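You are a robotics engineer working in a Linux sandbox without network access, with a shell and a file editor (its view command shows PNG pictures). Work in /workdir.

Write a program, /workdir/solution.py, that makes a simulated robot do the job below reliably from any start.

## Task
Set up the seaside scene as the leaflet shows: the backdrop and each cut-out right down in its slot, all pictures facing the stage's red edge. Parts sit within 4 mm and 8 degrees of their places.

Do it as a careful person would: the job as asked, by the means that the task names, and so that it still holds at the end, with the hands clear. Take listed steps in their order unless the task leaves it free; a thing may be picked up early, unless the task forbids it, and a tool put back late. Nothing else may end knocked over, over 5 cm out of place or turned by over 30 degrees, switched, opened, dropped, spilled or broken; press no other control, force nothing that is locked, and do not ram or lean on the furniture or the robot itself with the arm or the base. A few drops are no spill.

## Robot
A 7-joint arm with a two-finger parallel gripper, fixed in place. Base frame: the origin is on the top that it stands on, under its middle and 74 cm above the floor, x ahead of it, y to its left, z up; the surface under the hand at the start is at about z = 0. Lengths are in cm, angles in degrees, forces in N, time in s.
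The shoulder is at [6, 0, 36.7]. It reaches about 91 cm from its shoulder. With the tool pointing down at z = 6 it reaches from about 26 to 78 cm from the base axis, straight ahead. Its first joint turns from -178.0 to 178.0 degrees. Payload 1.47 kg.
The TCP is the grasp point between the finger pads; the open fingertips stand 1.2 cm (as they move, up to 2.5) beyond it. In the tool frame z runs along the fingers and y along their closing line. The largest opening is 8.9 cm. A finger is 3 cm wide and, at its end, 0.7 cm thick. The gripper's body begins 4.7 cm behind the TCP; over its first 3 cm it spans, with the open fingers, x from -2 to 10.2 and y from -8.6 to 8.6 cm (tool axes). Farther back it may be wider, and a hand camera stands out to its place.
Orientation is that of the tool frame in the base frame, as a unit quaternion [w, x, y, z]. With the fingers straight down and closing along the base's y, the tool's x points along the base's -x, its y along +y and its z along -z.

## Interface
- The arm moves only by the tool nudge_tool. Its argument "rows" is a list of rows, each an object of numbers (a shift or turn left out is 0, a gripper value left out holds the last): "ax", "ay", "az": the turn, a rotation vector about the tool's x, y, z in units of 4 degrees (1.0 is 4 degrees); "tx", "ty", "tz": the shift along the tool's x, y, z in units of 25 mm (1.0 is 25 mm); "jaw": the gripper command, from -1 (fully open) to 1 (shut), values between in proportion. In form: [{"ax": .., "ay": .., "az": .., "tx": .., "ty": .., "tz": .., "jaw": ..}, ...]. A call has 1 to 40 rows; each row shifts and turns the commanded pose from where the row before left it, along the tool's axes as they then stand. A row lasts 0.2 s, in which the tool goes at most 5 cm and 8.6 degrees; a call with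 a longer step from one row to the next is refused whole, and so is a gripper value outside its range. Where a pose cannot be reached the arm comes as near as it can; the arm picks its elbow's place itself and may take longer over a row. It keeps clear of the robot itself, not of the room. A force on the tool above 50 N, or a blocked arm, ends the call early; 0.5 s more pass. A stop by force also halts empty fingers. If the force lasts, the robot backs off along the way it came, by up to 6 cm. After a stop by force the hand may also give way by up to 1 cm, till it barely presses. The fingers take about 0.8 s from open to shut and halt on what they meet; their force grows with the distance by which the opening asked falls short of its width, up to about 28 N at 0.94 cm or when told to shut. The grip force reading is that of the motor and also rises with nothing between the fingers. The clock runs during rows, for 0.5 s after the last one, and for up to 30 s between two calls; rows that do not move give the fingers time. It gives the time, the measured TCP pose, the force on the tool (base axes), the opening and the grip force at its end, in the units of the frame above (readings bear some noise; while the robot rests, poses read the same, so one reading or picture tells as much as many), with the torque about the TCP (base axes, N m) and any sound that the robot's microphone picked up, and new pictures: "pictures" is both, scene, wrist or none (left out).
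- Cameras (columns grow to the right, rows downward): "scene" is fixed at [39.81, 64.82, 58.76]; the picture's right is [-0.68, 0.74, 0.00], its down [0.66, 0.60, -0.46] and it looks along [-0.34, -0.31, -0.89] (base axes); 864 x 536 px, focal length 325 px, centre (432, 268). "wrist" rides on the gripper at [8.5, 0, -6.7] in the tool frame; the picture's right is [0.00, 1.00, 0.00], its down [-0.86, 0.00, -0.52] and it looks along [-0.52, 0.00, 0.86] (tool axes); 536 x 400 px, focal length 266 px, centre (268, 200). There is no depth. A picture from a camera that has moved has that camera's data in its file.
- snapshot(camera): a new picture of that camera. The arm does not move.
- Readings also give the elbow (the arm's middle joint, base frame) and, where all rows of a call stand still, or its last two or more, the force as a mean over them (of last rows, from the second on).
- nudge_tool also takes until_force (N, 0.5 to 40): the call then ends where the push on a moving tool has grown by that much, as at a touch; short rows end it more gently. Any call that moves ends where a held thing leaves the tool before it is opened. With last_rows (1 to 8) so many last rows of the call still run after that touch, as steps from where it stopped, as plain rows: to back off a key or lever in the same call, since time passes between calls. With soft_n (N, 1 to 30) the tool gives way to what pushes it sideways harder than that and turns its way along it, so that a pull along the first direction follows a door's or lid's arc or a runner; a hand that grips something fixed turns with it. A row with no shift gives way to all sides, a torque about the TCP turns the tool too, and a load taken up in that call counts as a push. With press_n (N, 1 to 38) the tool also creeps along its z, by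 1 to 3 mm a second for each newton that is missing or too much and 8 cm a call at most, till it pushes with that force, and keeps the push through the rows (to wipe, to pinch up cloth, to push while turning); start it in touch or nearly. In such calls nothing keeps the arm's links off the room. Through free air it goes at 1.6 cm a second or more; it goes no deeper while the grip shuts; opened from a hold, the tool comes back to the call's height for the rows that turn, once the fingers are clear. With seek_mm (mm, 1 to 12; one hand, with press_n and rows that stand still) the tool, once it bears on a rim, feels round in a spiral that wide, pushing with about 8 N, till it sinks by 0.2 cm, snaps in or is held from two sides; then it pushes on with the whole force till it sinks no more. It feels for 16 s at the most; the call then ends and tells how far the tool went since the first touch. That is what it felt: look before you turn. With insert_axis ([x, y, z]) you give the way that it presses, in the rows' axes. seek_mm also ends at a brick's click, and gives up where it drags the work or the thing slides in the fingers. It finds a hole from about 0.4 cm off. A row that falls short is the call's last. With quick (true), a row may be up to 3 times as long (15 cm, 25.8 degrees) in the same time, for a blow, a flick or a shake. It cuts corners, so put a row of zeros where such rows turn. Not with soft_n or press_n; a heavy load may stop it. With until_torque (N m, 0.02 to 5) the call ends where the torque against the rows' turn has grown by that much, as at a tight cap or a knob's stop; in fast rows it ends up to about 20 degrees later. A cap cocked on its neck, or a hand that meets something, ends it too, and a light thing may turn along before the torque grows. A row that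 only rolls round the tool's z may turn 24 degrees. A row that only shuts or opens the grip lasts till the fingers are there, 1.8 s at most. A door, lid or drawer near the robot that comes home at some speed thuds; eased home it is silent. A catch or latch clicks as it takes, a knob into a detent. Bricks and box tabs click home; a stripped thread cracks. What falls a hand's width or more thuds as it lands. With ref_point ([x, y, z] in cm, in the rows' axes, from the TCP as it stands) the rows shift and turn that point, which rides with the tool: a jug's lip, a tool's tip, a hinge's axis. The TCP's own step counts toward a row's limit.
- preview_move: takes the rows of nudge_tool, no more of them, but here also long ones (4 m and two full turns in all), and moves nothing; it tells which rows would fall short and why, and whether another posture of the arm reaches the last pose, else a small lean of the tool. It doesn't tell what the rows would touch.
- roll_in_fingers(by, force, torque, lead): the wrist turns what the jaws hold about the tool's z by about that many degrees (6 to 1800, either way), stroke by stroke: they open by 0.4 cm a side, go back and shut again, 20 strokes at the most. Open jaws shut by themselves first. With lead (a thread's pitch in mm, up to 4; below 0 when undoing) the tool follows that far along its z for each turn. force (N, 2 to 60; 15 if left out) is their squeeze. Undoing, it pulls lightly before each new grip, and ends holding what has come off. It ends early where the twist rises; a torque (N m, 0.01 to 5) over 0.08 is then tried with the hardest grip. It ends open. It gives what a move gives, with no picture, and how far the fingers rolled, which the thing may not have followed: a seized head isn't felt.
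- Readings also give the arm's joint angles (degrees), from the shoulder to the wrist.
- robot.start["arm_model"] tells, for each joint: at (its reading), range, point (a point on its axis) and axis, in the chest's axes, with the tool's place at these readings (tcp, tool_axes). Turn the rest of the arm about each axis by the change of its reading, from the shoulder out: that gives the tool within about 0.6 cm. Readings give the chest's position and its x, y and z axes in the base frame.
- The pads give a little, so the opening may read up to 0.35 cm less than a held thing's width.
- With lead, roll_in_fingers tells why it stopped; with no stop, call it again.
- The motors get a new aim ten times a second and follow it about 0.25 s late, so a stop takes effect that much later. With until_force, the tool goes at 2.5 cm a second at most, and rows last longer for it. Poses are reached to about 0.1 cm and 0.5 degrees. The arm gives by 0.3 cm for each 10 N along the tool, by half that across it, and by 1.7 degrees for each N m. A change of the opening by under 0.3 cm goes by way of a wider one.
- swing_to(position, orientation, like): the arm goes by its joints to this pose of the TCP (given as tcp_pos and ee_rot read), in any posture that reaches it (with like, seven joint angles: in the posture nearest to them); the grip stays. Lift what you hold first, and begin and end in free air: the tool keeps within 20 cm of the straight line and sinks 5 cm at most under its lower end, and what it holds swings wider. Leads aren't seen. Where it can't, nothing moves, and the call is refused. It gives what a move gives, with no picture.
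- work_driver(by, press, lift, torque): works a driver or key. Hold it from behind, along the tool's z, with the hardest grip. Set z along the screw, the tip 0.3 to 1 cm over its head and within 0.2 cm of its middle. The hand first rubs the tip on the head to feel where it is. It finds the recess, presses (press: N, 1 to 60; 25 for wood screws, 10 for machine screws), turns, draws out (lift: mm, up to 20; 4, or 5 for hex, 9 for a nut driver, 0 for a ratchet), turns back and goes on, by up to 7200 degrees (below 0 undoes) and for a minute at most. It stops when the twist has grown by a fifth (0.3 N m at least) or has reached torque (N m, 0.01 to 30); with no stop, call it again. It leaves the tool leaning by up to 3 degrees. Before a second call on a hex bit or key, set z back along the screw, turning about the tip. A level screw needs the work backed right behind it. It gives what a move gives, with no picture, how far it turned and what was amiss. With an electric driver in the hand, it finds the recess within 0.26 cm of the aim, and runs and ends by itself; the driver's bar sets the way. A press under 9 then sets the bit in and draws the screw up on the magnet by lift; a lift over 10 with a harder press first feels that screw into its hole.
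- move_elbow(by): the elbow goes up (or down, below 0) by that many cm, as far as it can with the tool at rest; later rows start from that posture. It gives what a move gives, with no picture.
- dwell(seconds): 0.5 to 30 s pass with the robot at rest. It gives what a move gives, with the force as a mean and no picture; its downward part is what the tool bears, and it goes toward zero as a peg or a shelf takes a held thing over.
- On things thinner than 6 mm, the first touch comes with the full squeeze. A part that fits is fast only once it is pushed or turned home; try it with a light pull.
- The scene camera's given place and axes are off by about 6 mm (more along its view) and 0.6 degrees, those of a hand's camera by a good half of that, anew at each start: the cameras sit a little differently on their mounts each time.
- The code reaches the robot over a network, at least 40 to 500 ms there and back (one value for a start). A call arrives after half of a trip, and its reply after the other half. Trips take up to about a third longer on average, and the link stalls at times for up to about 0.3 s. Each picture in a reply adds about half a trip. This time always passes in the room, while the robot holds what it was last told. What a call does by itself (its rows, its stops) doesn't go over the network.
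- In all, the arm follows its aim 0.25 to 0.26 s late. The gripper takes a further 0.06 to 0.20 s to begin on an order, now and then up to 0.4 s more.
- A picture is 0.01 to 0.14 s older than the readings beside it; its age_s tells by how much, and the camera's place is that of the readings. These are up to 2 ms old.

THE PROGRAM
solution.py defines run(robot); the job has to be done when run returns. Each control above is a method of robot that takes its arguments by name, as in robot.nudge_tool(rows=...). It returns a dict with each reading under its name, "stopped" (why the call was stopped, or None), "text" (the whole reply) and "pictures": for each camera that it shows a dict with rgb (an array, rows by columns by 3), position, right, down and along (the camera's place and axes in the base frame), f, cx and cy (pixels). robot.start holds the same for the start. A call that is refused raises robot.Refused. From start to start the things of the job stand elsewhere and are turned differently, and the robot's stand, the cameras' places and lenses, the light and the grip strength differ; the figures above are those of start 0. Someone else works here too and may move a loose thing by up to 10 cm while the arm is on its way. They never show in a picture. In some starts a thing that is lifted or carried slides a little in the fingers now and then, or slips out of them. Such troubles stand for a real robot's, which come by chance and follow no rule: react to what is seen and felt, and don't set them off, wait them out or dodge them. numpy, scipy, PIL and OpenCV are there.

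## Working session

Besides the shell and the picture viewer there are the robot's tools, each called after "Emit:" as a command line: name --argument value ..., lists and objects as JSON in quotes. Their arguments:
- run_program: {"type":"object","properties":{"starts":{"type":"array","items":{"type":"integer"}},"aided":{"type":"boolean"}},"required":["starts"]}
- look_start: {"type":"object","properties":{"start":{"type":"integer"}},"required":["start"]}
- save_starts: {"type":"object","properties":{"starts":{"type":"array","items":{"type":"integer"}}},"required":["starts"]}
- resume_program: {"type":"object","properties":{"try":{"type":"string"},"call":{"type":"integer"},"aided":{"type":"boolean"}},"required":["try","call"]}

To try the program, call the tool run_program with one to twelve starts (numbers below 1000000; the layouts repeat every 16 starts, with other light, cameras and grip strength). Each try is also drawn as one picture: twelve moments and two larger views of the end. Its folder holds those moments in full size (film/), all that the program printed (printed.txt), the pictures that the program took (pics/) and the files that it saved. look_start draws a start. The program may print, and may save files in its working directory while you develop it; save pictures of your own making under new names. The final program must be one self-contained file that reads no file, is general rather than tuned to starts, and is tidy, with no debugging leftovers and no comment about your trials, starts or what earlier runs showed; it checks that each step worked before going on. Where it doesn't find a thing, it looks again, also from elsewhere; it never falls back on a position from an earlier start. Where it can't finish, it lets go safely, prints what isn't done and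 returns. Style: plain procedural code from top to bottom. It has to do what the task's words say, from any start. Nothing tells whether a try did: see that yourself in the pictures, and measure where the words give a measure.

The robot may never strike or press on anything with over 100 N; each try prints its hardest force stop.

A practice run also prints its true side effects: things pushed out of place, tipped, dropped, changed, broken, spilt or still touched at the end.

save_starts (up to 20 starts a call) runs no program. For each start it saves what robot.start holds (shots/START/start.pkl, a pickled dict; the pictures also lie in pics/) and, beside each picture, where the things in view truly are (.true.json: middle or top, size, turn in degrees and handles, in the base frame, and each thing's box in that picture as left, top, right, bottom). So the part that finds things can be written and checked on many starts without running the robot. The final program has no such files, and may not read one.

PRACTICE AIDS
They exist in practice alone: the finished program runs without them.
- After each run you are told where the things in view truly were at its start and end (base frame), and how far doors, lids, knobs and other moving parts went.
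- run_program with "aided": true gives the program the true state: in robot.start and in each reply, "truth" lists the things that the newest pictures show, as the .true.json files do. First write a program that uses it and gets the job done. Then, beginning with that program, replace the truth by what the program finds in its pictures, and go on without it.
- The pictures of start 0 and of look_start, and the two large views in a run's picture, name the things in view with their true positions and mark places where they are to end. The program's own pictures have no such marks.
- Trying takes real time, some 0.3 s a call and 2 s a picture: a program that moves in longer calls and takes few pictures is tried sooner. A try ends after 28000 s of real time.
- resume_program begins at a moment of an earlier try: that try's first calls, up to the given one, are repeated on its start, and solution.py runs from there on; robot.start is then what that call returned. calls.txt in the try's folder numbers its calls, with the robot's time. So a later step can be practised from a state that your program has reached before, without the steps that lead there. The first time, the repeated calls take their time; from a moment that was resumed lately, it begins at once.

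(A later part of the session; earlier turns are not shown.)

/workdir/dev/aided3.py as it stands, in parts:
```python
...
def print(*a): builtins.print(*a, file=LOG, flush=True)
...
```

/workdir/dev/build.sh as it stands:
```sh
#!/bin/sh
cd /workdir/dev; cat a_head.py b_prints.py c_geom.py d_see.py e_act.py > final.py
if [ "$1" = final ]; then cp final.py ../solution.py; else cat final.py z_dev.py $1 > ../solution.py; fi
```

Emit:
run_program --starts '[60,61,62,63,64,65,66,67,68,69,70,71]'

```text
start 60: the program ran to its end; ended at 645 s after 488 calls; force stops 0; side effects: none; picture: runs/036_start60/film.png
truly, at the start (base frame, cm): seaside backdrop middle [39.0, 61.0, 8.5], turned -90.0 degrees; lighthouse cut-out middle [29.5, 14.0, 6.8], turned -90.0 degrees; balloon cut-out middle [27.5, 64.5, 6.7], turned -90.0 degrees; pine tree cut-out middle [27.5, 72.0, 6.4], turned -90.0 degrees; sailing boat cut-out middle [29.5, 21.6, 5.5], turned -90.0 degrees; beach hut cut-out middle [19.5, 21.5, 5.0], turned -90.0 degrees; camper van cut-out middle [18.5, 64.5, 4.1], turned -90.0 degrees; sandcastle cut-out middle [19.5, 14.0, 4.2], turned -90.0 degrees; parasol cut-out middle [18.5, 72.0, 4.7], turned -90.0 degrees; slotted stage middle [24.0, 43.0, 2.2], turned -90.0 degrees; cut-out board middle [27.5, 43.0, 2.1], turned -90.0 degrees
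truly, at the end (base frame, cm): seaside backdrop middle [32.0, 42.9, 9.1], turned -90.0 degrees; lighthouse cut-out middle [27.0, 53.5, 7.4], turned -90.0 degrees; balloon cut-out middle [27.0, 39.5, 7.3], turned -90.0 degrees; pine tree cut-out middle [27.0, 32.5, 7.0], turned -90.0 degrees; sailing boat cut-out middle [22.0, 46.6, 6.1], turned -90.0 degrees; beach hut cut-out middle [22.0, 32.5, 5.6], turned -90.0 degrees; camper van cut-out middle [17.0, 53.6, 4.7], turned -90.0 degrees; sandcastle cut-out middle [17.0, 46.5, 4.8], turned -90.0 degrees; parasol cut-out middle [17.0, 39.6, 5.3], turned -90.0 degrees; slotted stage middle [24.0, 43.0, 2.2], turned -90.0 degrees; cut-out board middle [27.5, 43.0, 2.1], turned -90.0 degrees
The scene is set up.

start 61: the program ran to its end; ended at 718 s after 498 calls; force stops 0; side effects: none; picture: runs/036_start61/film.png
truly, at the start (base frame, cm): seaside backdrop middle [39.0, 61.0, 8.5], turned -90.0 degrees; lighthouse cut-out middle [29.5, 14.0, 6.8], turned -90.0 degrees; balloon cut-out middle [27.5, 64.5, 6.7], turned -90.0 degrees; pine tree cut-out middle [27.5, 72.0, 6.4], turned -90.0 degrees; sailing boat cut-out middle [29.5, 21.6, 5.5], turned -90.0 degrees; beach hut cut-out middle [19.5, 21.5, 5.0], turned -90.0 degrees; camper van cut-out middle [18.5, 64.5, 4.1], turned -90.0 degrees; sandcastle cut-out middle [19.5, 14.0, 4.2], turned -90.0 degrees; parasol cut-out middle [18.5, 72.0, 4.7], turned -90.0 degrees; seaside scene leaflet middle [54.0, 8.5, 13.3], turned -90.0 degrees; slotted stage middle [24.0, 43.0, 2.2], turned -90.0 degrees; cut-out board middle [27.5, 43.0, 2.1], turned -90.0 degrees
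truly, at the end (base frame, cm): seaside backdrop middle [32.0, 43.0, 9.1], turned -90.0 degrees; lighthouse cut-out middle [27.0, 53.5, 7.4], turned -90.0 degrees; balloon cut-out middle [27.0, 39.5, 7.3], turned -90.0 degrees; pine tree cut-out middle [27.0, 32.5, 7.0], turned -90.0 degrees; sailing boat cut-out middle [22.0, 46.7, 6.1], turned -90.0 degrees; beach hut cut-out middle [22.0, 32.6, 5.6], turned -90.0 degrees; camper van cut-out middle [17.0, 53.6, 4.7], turned -90.0 degrees; sandcastle cut-out middle [17.0, 46.6, 4.8], turned -90.0 degrees; parasol cut-out middle [17.0, 39.6, 5.3], turned -90.0 degrees; slotted stage middle [24.0, 43.0, 2.2], turned -90.0 degrees; cut-out board middle [27.5, 43.0, 2.1], turned -90.0 degrees
The scene is set up.

start 62: the program ran to its end; ended at 536 s after 444 calls; force stops 0; side effects: none; picture: runs/036_start62/film.png
truly, at the start (base frame, cm): seaside backdrop middle [39.0, 61.0, 8.5], turned -90.0 degrees; lighthouse cut-out middle [29.5, 14.0, 6.8], turned -90.0 degrees; balloon cut-out middle [27.5, 64.5, 6.7], turned -90.0 degrees; pine tree cut-out middle [27.5, 72.0, 6.4], turned -90.0 degrees; sailing boat cut-out middle [29.5, 21.6, 5.5], turned -90.0 degrees; beach hut cut-out middle [19.5, 21.5, 5.0], turned -90.0 degrees; camper van cut-out middle [18.5, 64.5, 4.1], turned -90.0 degrees; sandcastle cut-out middle [19.5, 14.0, 4.2], turned -90.0 degrees; parasol cut-out middle [18.5, 72.0, 4.7], turned -90.0 degrees; seaside scene leaflet middle [54.0, 8.5, 13.3], turned -90.0 degrees; cut-out board middle [27.5, 43.0, 2.1], turned -90.0 degrees; slotted stage middle [24.0, 43.0, 2.2], turned -90.0 degrees
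truly, at the end (base frame, cm): seaside backdrop middle [32.0, 43.0, 9.1], turned -90.0 degrees; lighthouse cut-out middle [27.0, 53.5, 7.4], turned -89.0 degrees; balloon cut-out middle [27.0, 39.5, 7.3], turned -90.0 degrees; pine tree cut-out middle [27.0, 32.5, 7.0], turned -90.0 degrees; sailing boat cut-out middle [21.9, 46.6, 6.1], turned -90.0 degrees; beach hut cut-out middle [22.0, 32.5, 5.6], turned -90.0 degrees; camper van cut-out middle [16.9, 53.6, 4.7], turned -90.0 degrees; sandcastle cut-out middle [17.0, 46.6, 4.8], turned -90.0 degrees; parasol cut-out middle [17.0, 39.6, 5.3], turned -90.0 degrees; slotted stage middle [24.0, 43.0, 2.2], turned -90.0 degrees; cut-out board middle [27.5, 43.0, 2.1], turned -90.0 degrees
The scene is set up.

start 63: the program ran to its end; ended at 637 s after 504 calls; force stops 0; side effects: none; picture: runs/036_start63/film.png
truly, at the start (base frame, cm): seaside backdrop middle [39.0, 61.0, 8.5], turned -90.0 degrees; lighthouse cut-out middle [29.5, 14.0, 6.8], turned -90.0 degrees; balloon cut-out middle [27.5, 64.5, 6.7], turned -90.0 degrees; pine tree cut-out middle [27.5, 72.0, 6.4], turned -90.0 degrees; sailing boat cut-out middle [29.5, 21.6, 5.5], turned -90.0 degrees; beach hut cut-out middle [19.5, 21.5, 5.0], turned -90.0 degrees; camper van cut-out middle [18.5, 64.5, 4.1], turned -90.0 degrees; sandcastle cut-out middle [19.5, 14.0, 4.2], turned -90.0 degrees; parasol cut-out middle [18.5, 72.0, 4.7], turned -90.0 degrees; slotted stage middle [24.0, 43.0, 2.2], turned -90.0 degrees
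truly, at the end (base frame, cm): seaside backdrop middle [31.8, 42.9, 9.1], turned -89.0 degrees; lighthouse cut-out middle [26.7, 53.3, 7.4], turned -89.0 degrees; balloon cut-out middle [26.9, 39.3, 7.3], turned -89.0 degrees; pine tree cut-out middle [27.0, 32.2, 7.0], turned -89.0 degrees; sailing boat cut-out middle [21.8, 46.3, 6.1], turned -89.0 degrees; beach hut cut-out middle [21.9, 32.2, 5.6], turned -89.0 degrees; camper van cut-out middle [16.7, 53.2, 4.7], turned -89.0 degrees; sandcastle cut-out middle [16.8, 46.1, 4.8], turned -89.0 degrees; parasol cut-out middle [16.8, 39.1, 5.3], turned -89.0 degrees; slotted stage middle [23.8, 42.7, 2.2], turned -89.0 degrees; cut-out board middle [27.5, 43.0, 2.1], turned -90.0 degrees
The scene is set up.

start 64: the program ran to its end; ended at 668 s after 498 calls; force stops 0; side effects: none; picture: runs/036_start64/film.png
truly, at the start (base frame, cm): seaside backdrop middle [39.0, 61.0, 8.5], turned -90.0 degrees; lighthouse cut-out middle [29.5, 14.0, 6.8], turned -90.0 degrees; balloon cut-out middle [27.5, 64.5, 6.7], turned -90.0 degrees; pine tree cut-out middle [27.5, 72.0, 6.4], turned -90.0 degrees; sailing boat cut-out middle [29.5, 21.6, 5.5], turned -90.0 degrees; beach hut cut-out middle [19.5, 21.5, 5.0], turned -90.0 degrees; camper van cut-out middle [18.5, 64.5, 4.1], turned -90.0 degrees; sandcastle cut-out middle [19.5, 14.0, 4.2], turned -90.0 degrees; parasol cut-out middle [18.5, 72.0, 4.7], turned -90.0 degrees; slotted stage middle [24.0, 43.0, 2.2], turned -90.0 degrees; cut-out board middle [27.5, 43.0, 2.1], turned -90.0 degrees
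truly, at the end (base frame, cm): seaside backdrop middle [32.0, 43.0, 9.1], turned -90.0 degrees; lighthouse cut-out middle [27.0, 53.6, 7.4], turned -90.0 degrees; balloon cut-out middle [27.0, 39.6, 7.3], turned -90.0 degrees; pine tree cut-out middle [27.0, 32.6, 7.0], turned -90.0 degrees; sailing boat cut-out middle [22.1, 46.6, 6.1], turned -90.0 degrees; beach hut cut-out middle [22.0, 32.5, 5.6], turned -90.0 degrees; camper van cut-out middle [17.0, 53.6, 4.7], turned -90.0 degrees; sandcastle cut-out middle [17.0, 46.6, 4.8], turned -90.0 degrees; parasol cut-out middle [17.0, 39.5, 5.3], turned -90.0 degrees; slotted stage middle [24.0, 43.0, 2.2], turned -90.0 degrees; cut-out board middle [27.5, 43.0, 2.1], turned -90.0 degrees
The scene is set up.

start 65: the program ran to its end; ended at 661 s after 439 calls; force stops 0; side effects: none; picture: runs/036_start65/film.png
truly, at the start (base frame, cm): seaside backdrop middle [39.0, 61.0, 8.5], turned -90.0 degrees; lighthouse cut-out middle [29.5, 14.0, 6.8], turned -90.0 degrees; balloon cut-out middle [27.5, 64.5, 6.7], turned -90.0 degrees; pine tree cut-out middle [27.5, 72.0, 6.4], turned -90.0 degrees; sailing boat cut-out middle [29.5, 21.6, 5.5], turned -90.0 degrees; beach hut cut-out middle [19.5, 21.5, 5.0], turned -90.0 degrees; camper van cut-out middle [18.5, 64.5, 4.1], turned -90.0 degrees; sandcastle cut-out middle [19.5, 14.0, 4.2], turned -90.0 degrees; parasol cut-out middle [18.5, 72.0, 4.7], turned -90.0 degrees; slotted stage middle [24.0, 43.0, 2.2], turned -90.0 degrees; cut-out board middle [27.5, 43.0, 2.1], turned -90.0 degrees
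truly, at the end (base frame, cm): seaside backdrop middle [32.0, 42.9, 9.1], turned -90.0 degrees; lighthouse cut-out middle [27.0, 53.5, 7.4], turned -90.0 degrees; balloon cut-out middle [27.0, 39.5, 7.3], turned -90.0 degrees; pine tree cut-out middle [27.0, 32.5, 7.0], turned -90.0 degrees; sailing boat cut-out middle [22.0, 46.6, 6.1], turned -90.0 degrees; beach hut cut-out middle [22.0, 32.6, 5.6], turned -90.0 degrees; camper van cut-out middle [17.0, 53.5, 4.7], turned -90.0 degrees; sandcastle cut-out middle [17.0, 46.5, 4.8], turned -90.0 degrees; parasol cut-out middle [17.0, 39.5, 5.3], turned -90.0 degrees; slotted stage middle [24.0, 43.0, 2.2], turned -90.0 degrees; cut-out board middle [27.5, 43.0, 2.1], turned -90.0 degrees
The scene is set up.

start 66: the program ran to its end; ended at 847 s after 560 calls; force stops 0; side effects: none; picture: runs/036_start66/film.png
truly, at the start (base frame, cm): seaside backdrop middle [39.0, 61.0, 8.5], turned -90.0 degrees; lighthouse cut-out middle [29.5, 14.0, 6.8], turned -90.0 degrees; balloon cut-out middle [27.5, 64.5, 6.7], turned -90.0 degrees; pine tree cut-out middle [27.5, 72.0, 6.4], turned -90.0 degrees; sailing boat cut-out middle [29.5, 21.6, 5.5], turned -90.0 degrees; beach hut cut-out middle [19.5, 21.5, 5.0], turned -90.0 degrees; camper van cut-out middle [18.5, 64.5, 4.1], turned -90.0 degrees; sandcastle cut-out middle [19.5, 14.0, 4.2], turned -90.0 degrees; parasol cut-out middle [18.5, 72.0, 4.7], turned -90.0 degrees; slotted stage middle [24.0, 43.0, 2.2], turned -90.0 degrees; cut-out board middle [27.5, 43.0, 2.1], turned -90.0 degrees
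truly, at the end (base frame, cm): seaside backdrop middle [32.0, 42.9, 9.1], turned -90.0 degrees; lighthouse cut-out middle [27.0, 53.5, 7.4], turned -90.0 degrees; balloon cut-out middle [27.0, 39.5, 7.3], turned -90.0 degrees; pine tree cut-out middle [27.0, 32.5, 7.0], turned -90.0 degrees; sailing boat cut-out middle [22.0, 46.6, 6.1], turned -90.0 degrees; beach hut cut-out middle [22.0, 32.5, 5.6], turned -90.0 degrees; camper van cut-out middle [17.0, 53.6, 4.7], turned -90.0 degrees; sandcastle cut-out middle [17.0, 46.6, 4.8], turned -89.0 degrees; parasol cut-out middle [17.0, 39.5, 5.3], turned -90.0 degrees; slotted stage middle [24.0, 43.0, 2.2], turned -90.0 degrees; cut-out board middle [27.5, 43.0, 2.1], turned -90.0 degrees
The scene is set up.

start 67: the program ran to its end; ended at 658 s after 514 calls; force stops 0; side effects: none; picture: runs/036_start67/film.png
truly, at the start (base frame, cm): seaside backdrop middle [39.0, 46.0, 8.5], turned -90.0 degrees; lighthouse cut-out middle [29.5, -1.0, 6.8], turned -90.0 degrees; balloon cut-out middle [27.5, 49.5, 6.7], turned -90.0 degrees; pine tree cut-out middle [27.5, 57.0, 6.4], turned -90.0 degrees; sailing boat cut-out middle [29.5, 6.6, 5.5], turned -90.0 degrees; beach hut cut-out middle [19.5, 6.5, 5.0], turned -90.0 degrees; camper van cut-out middle [18.5, 49.5, 4.1], turned -90.0 degrees; sandcastle cut-out middle [19.5, -1.0, 4.2], turned -90.0 degrees; parasol cut-out middle [18.5, 57.0, 4.7], turned -90.0 degrees; slotted stage middle [24.0, 28.0, 2.2], turned -90.0 degrees; cut-out board middle [27.5, 28.0, 2.1], turned -90.0 degrees
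truly, at the end (base frame, cm): seaside backdrop middle [32.0, 28.1, 9.1], turned -90.0 degrees; lighthouse cut-out middle [27.0, 38.5, 7.4], turned -90.0 degrees; balloon cut-out middle [27.0, 24.6, 7.3], turned -90.0 degrees; pine tree cut-out middle [27.0, 17.6, 7.0], turned -90.0 degrees; sailing boat cut-out middle [21.9, 31.7, 6.1], turned -90.0 degrees; beach hut cut-out middle [22.0, 17.6, 5.6], turned -90.0 degrees; camper van cut-out middle [16.9, 38.5, 4.7], turned -90.0 degrees; sandcastle cut-out middle [17.0, 31.5, 4.8], turned -90.0 degrees; parasol cut-out middle [16.9, 24.5, 5.3], turned -90.0 degrees; slotted stage middle [24.0, 28.1, 2.2], turned -90.0 degrees; cut-out board middle [27.5, 28.0, 2.1], turned -90.0 degrees
The scene is set up.

start 68: the program ran to its end; ended at 1041 s after 689 calls; force stops 0; side effects: none; picture: runs/036_start68/film.png
truly, at the start (base frame, cm): seaside backdrop middle [39.0, 61.0, 8.5], turned -90.0 degrees; lighthouse cut-out middle [29.5, 14.0, 6.8], turned -90.0 degrees; balloon cut-out middle [27.5, 64.5, 6.7], turned -90.0 degrees; pine tree cut-out middle [27.5, 72.0, 6.4], turned -90.0 degrees; sailing boat cut-out middle [29.5, 21.6, 5.5], turned -90.0 degrees; beach hut cut-out middle [19.5, 21.5, 5.0], turned -90.0 degrees; camper van cut-out middle [18.5, 64.5, 4.1], turned -90.0 degrees; sandcastle cut-out middle [19.5, 14.0, 4.2], turned -90.0 degrees; parasol cut-out middle [18.5, 72.0, 4.7], turned -90.0 degrees; slotted stage middle [24.0, 43.0, 2.2], turned -90.0 degrees; cut-out board middle [27.5, 43.0, 2.1], turned -90.0 degrees
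truly, at the end (base frame, cm): seaside backdrop middle [32.0, 43.1, 9.1], turned -90.0 degrees; lighthouse cut-out middle [27.0, 53.5, 7.4], turned -90.0 degrees; balloon cut-out middle [27.0, 39.6, 7.3], turned -90.0 degrees; pine tree cut-out middle [27.0, 32.6, 7.0], turned -90.0 degrees; sailing boat cut-out middle [22.0, 46.6, 6.1], turned -90.0 degrees; beach hut cut-out middle [22.0, 32.5, 5.6], turned -90.0 degrees; camper van cut-out middle [17.0, 53.6, 4.7], turned -90.0 degrees; sandcastle cut-out middle [17.0, 46.6, 4.8], turned -90.0 degrees; parasol cut-out middle [17.0, 39.6, 5.3], turned -90.0 degrees; slotted stage middle [24.0, 43.0, 2.2], turned -90.0 degrees; cut-out board middle [27.5, 43.0, 2.1], turned -90.0 degrees
The scene is set up.

start 69: the program ran to its end; ended at 796 s after 507 calls; force stops 0; side effects: none; picture: runs/036_start69/film.png
truly, at the start (base frame, cm): seaside backdrop middle [44.0, 56.0, 8.5], turned -90.0 degrees; lighthouse cut-out middle [34.5, 9.0, 6.8], turned -90.0 degrees; balloon cut-out middle [32.5, 59.5, 6.7], turned -90.0 degrees; pine tree cut-out middle [32.5, 67.0, 6.4], turned -90.0 degrees; sailing boat cut-out middle [34.5, 16.6, 5.5], turned -90.0 degrees; beach hut cut-out middle [24.5, 16.5, 5.0], turned -90.0 degrees; camper van cut-out middle [23.5, 59.5, 4.1], turned -90.0 degrees; sandcastle cut-out middle [24.5, 9.0, 4.2], turned -90.0 degrees; parasol cut-out middle [23.5, 67.0, 4.7], turned -90.0 degrees; slotted stage middle [29.0, 38.0, 2.2], turned -90.0 degrees; cut-out board middle [32.5, 38.0, 2.1], turned -90.0 degrees
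truly, at the end (base frame, cm): seaside backdrop middle [37.0, 37.9, 9.1], turned -90.0 degrees; lighthouse cut-out middle [32.0, 48.5, 7.4], turned -90.0 degrees; balloon cut-out middle [32.0, 34.6, 7.3], turned -90.0 degrees; pine tree cut-out middle [32.0, 27.5, 7.0], turned -90.0 degrees; sailing boat cut-out middle [27.0, 41.6, 6.1], turned -90.0 degrees; beach hut cut-out middle [27.0, 27.5, 5.6], turned -90.0 degrees; camper van cut-out middle [22.0, 48.6, 4.7], turned -90.0 degrees; sandcastle cut-out middle [22.0, 41.5, 4.8], turned -90.0 degrees; parasol cut-out middle [22.0, 34.5, 5.3], turned -90.0 degrees; slotted stage middle [29.0, 38.0, 2.2], turned -90.0 degrees; cut-out board middle [32.5, 38.0, 2.1], turned -90.0 degrees
The scene is set up.

start 70: the program ran to its end; ended at 606 s after 481 calls; force stops 0; side effects: none; picture: runs/036_start70/film.png
truly, at the start (base frame, cm): seaside backdrop middle [39.0, 61.0, 8.5], turned -90.0 degrees; lighthouse cut-out middle [29.5, 14.0, 6.8], turned -90.0 degrees; balloon cut-out middle [27.5, 64.5, 6.7], turned -90.0 degrees; pine tree cut-out middle [27.5, 72.0, 6.4], turned -90.0 degrees; sailing boat cut-out middle [29.5, 21.6, 5.5], turned -90.0 degrees; beach hut cut-out middle [19.5, 21.5, 5.0], turned -90.0 degrees; camper van cut-out middle [18.5, 64.5, 4.1], turned -90.0 degrees; sandcastle cut-out middle [19.5, 14.0, 4.2], turned -90.0 degrees; parasol cut-out middle [18.5, 72.0, 4.7], turned -90.0 degrees; seaside scene leaflet middle [54.4, 8.2, 13.3], turned -89.0 degrees; cut-out board middle [27.5, 43.0, 2.1], turned -90.0 degrees; slotted stage middle [24.0, 43.0, 2.2], turned -90.0 degrees
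truly, at the end (base frame, cm): seaside backdrop middle [32.0, 43.0, 9.1], turned -90.0 degrees; lighthouse cut-out middle [27.0, 53.5, 7.4], turned -90.0 degrees; balloon cut-out middle [27.0, 39.5, 7.3], turned -89.0 degrees; pine tree cut-out middle [27.0, 32.5, 7.0], turned -90.0 degrees; sailing boat cut-out middle [22.0, 46.5, 6.1], turned -90.0 degrees; beach hut cut-out middle [22.0, 32.5, 5.6], turned -90.0 degrees; camper van cut-out middle [17.0, 53.5, 4.7], turned -90.0 degrees; sandcastle cut-out middle [17.0, 46.5, 4.8], turned -90.0 degrees; parasol cut-out middle [17.0, 39.5, 5.3], turned -90.0 degrees; slotted stage middle [24.0, 43.0, 2.2], turned -90.0 degrees; cut-out board middle [27.5, 43.0, 2.1], turned -90.0 degrees
The scene is set up.

start 71: the program ran to its end; ended at 591 s after 465 calls; force stops 0; side effects: none; picture: runs/036_start71/film.png
truly, at the start (base frame, cm): seaside backdrop middle [44.0, 56.0, 8.5], turned -90.0 degrees; lighthouse cut-out middle [34.5, 9.0, 6.8], turned -90.0 degrees; balloon cut-out middle [32.5, 59.5, 6.7], turned -90.0 degrees; pine tree cut-out middle [32.5, 67.0, 6.4], turned -90.0 degrees; sailing boat cut-out middle [34.5, 16.6, 5.5], turned -90.0 degrees; beach hut cut-out middle [24.5, 16.5, 5.0], turned -90.0 degrees; camper van cut-out middle [23.5, 59.5, 4.1], turned -90.0 degrees; sandcastle cut-out middle [24.5, 9.0, 4.2], turned -90.0 degrees; parasol cut-out middle [23.5, 67.0, 4.7], turned -90.0 degrees; slotted stage middle [29.0, 38.0, 2.2], turned -90.0 degrees; cut-out board middle [32.5, 38.0, 2.1], turned -90.0 degrees
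truly, at the end (base frame, cm): seaside backdrop middle [37.0, 38.0, 9.1], turned -90.0 degrees; lighthouse cut-out middle [32.0, 48.6, 7.4], turned -90.0 degrees; balloon cut-out middle [32.0, 34.5, 7.3], turned -90.0 degrees; pine tree cut-out middle [32.0, 27.5, 7.0], turned -90.0 degrees; sailing boat cut-out middle [27.0, 41.6, 6.1], turned -90.0 degrees; beach hut cut-out middle [27.0, 27.5, 5.6], turned -90.0 degrees; camper van cut-out middle [22.0, 48.5, 4.7], turned -90.0 degrees; sandcastle cut-out middle [22.0, 41.5, 4.8], turned -90.0 degrees; parasol cut-out middle [22.0, 34.5, 5.3], turned -90.0 degrees; slotted stage middle [29.0, 38.0, 2.2], turned -90.0 degrees; cut-out board middle [32.5, 38.0, 2.1], turned -90.0 degrees
The scene is set up.
```

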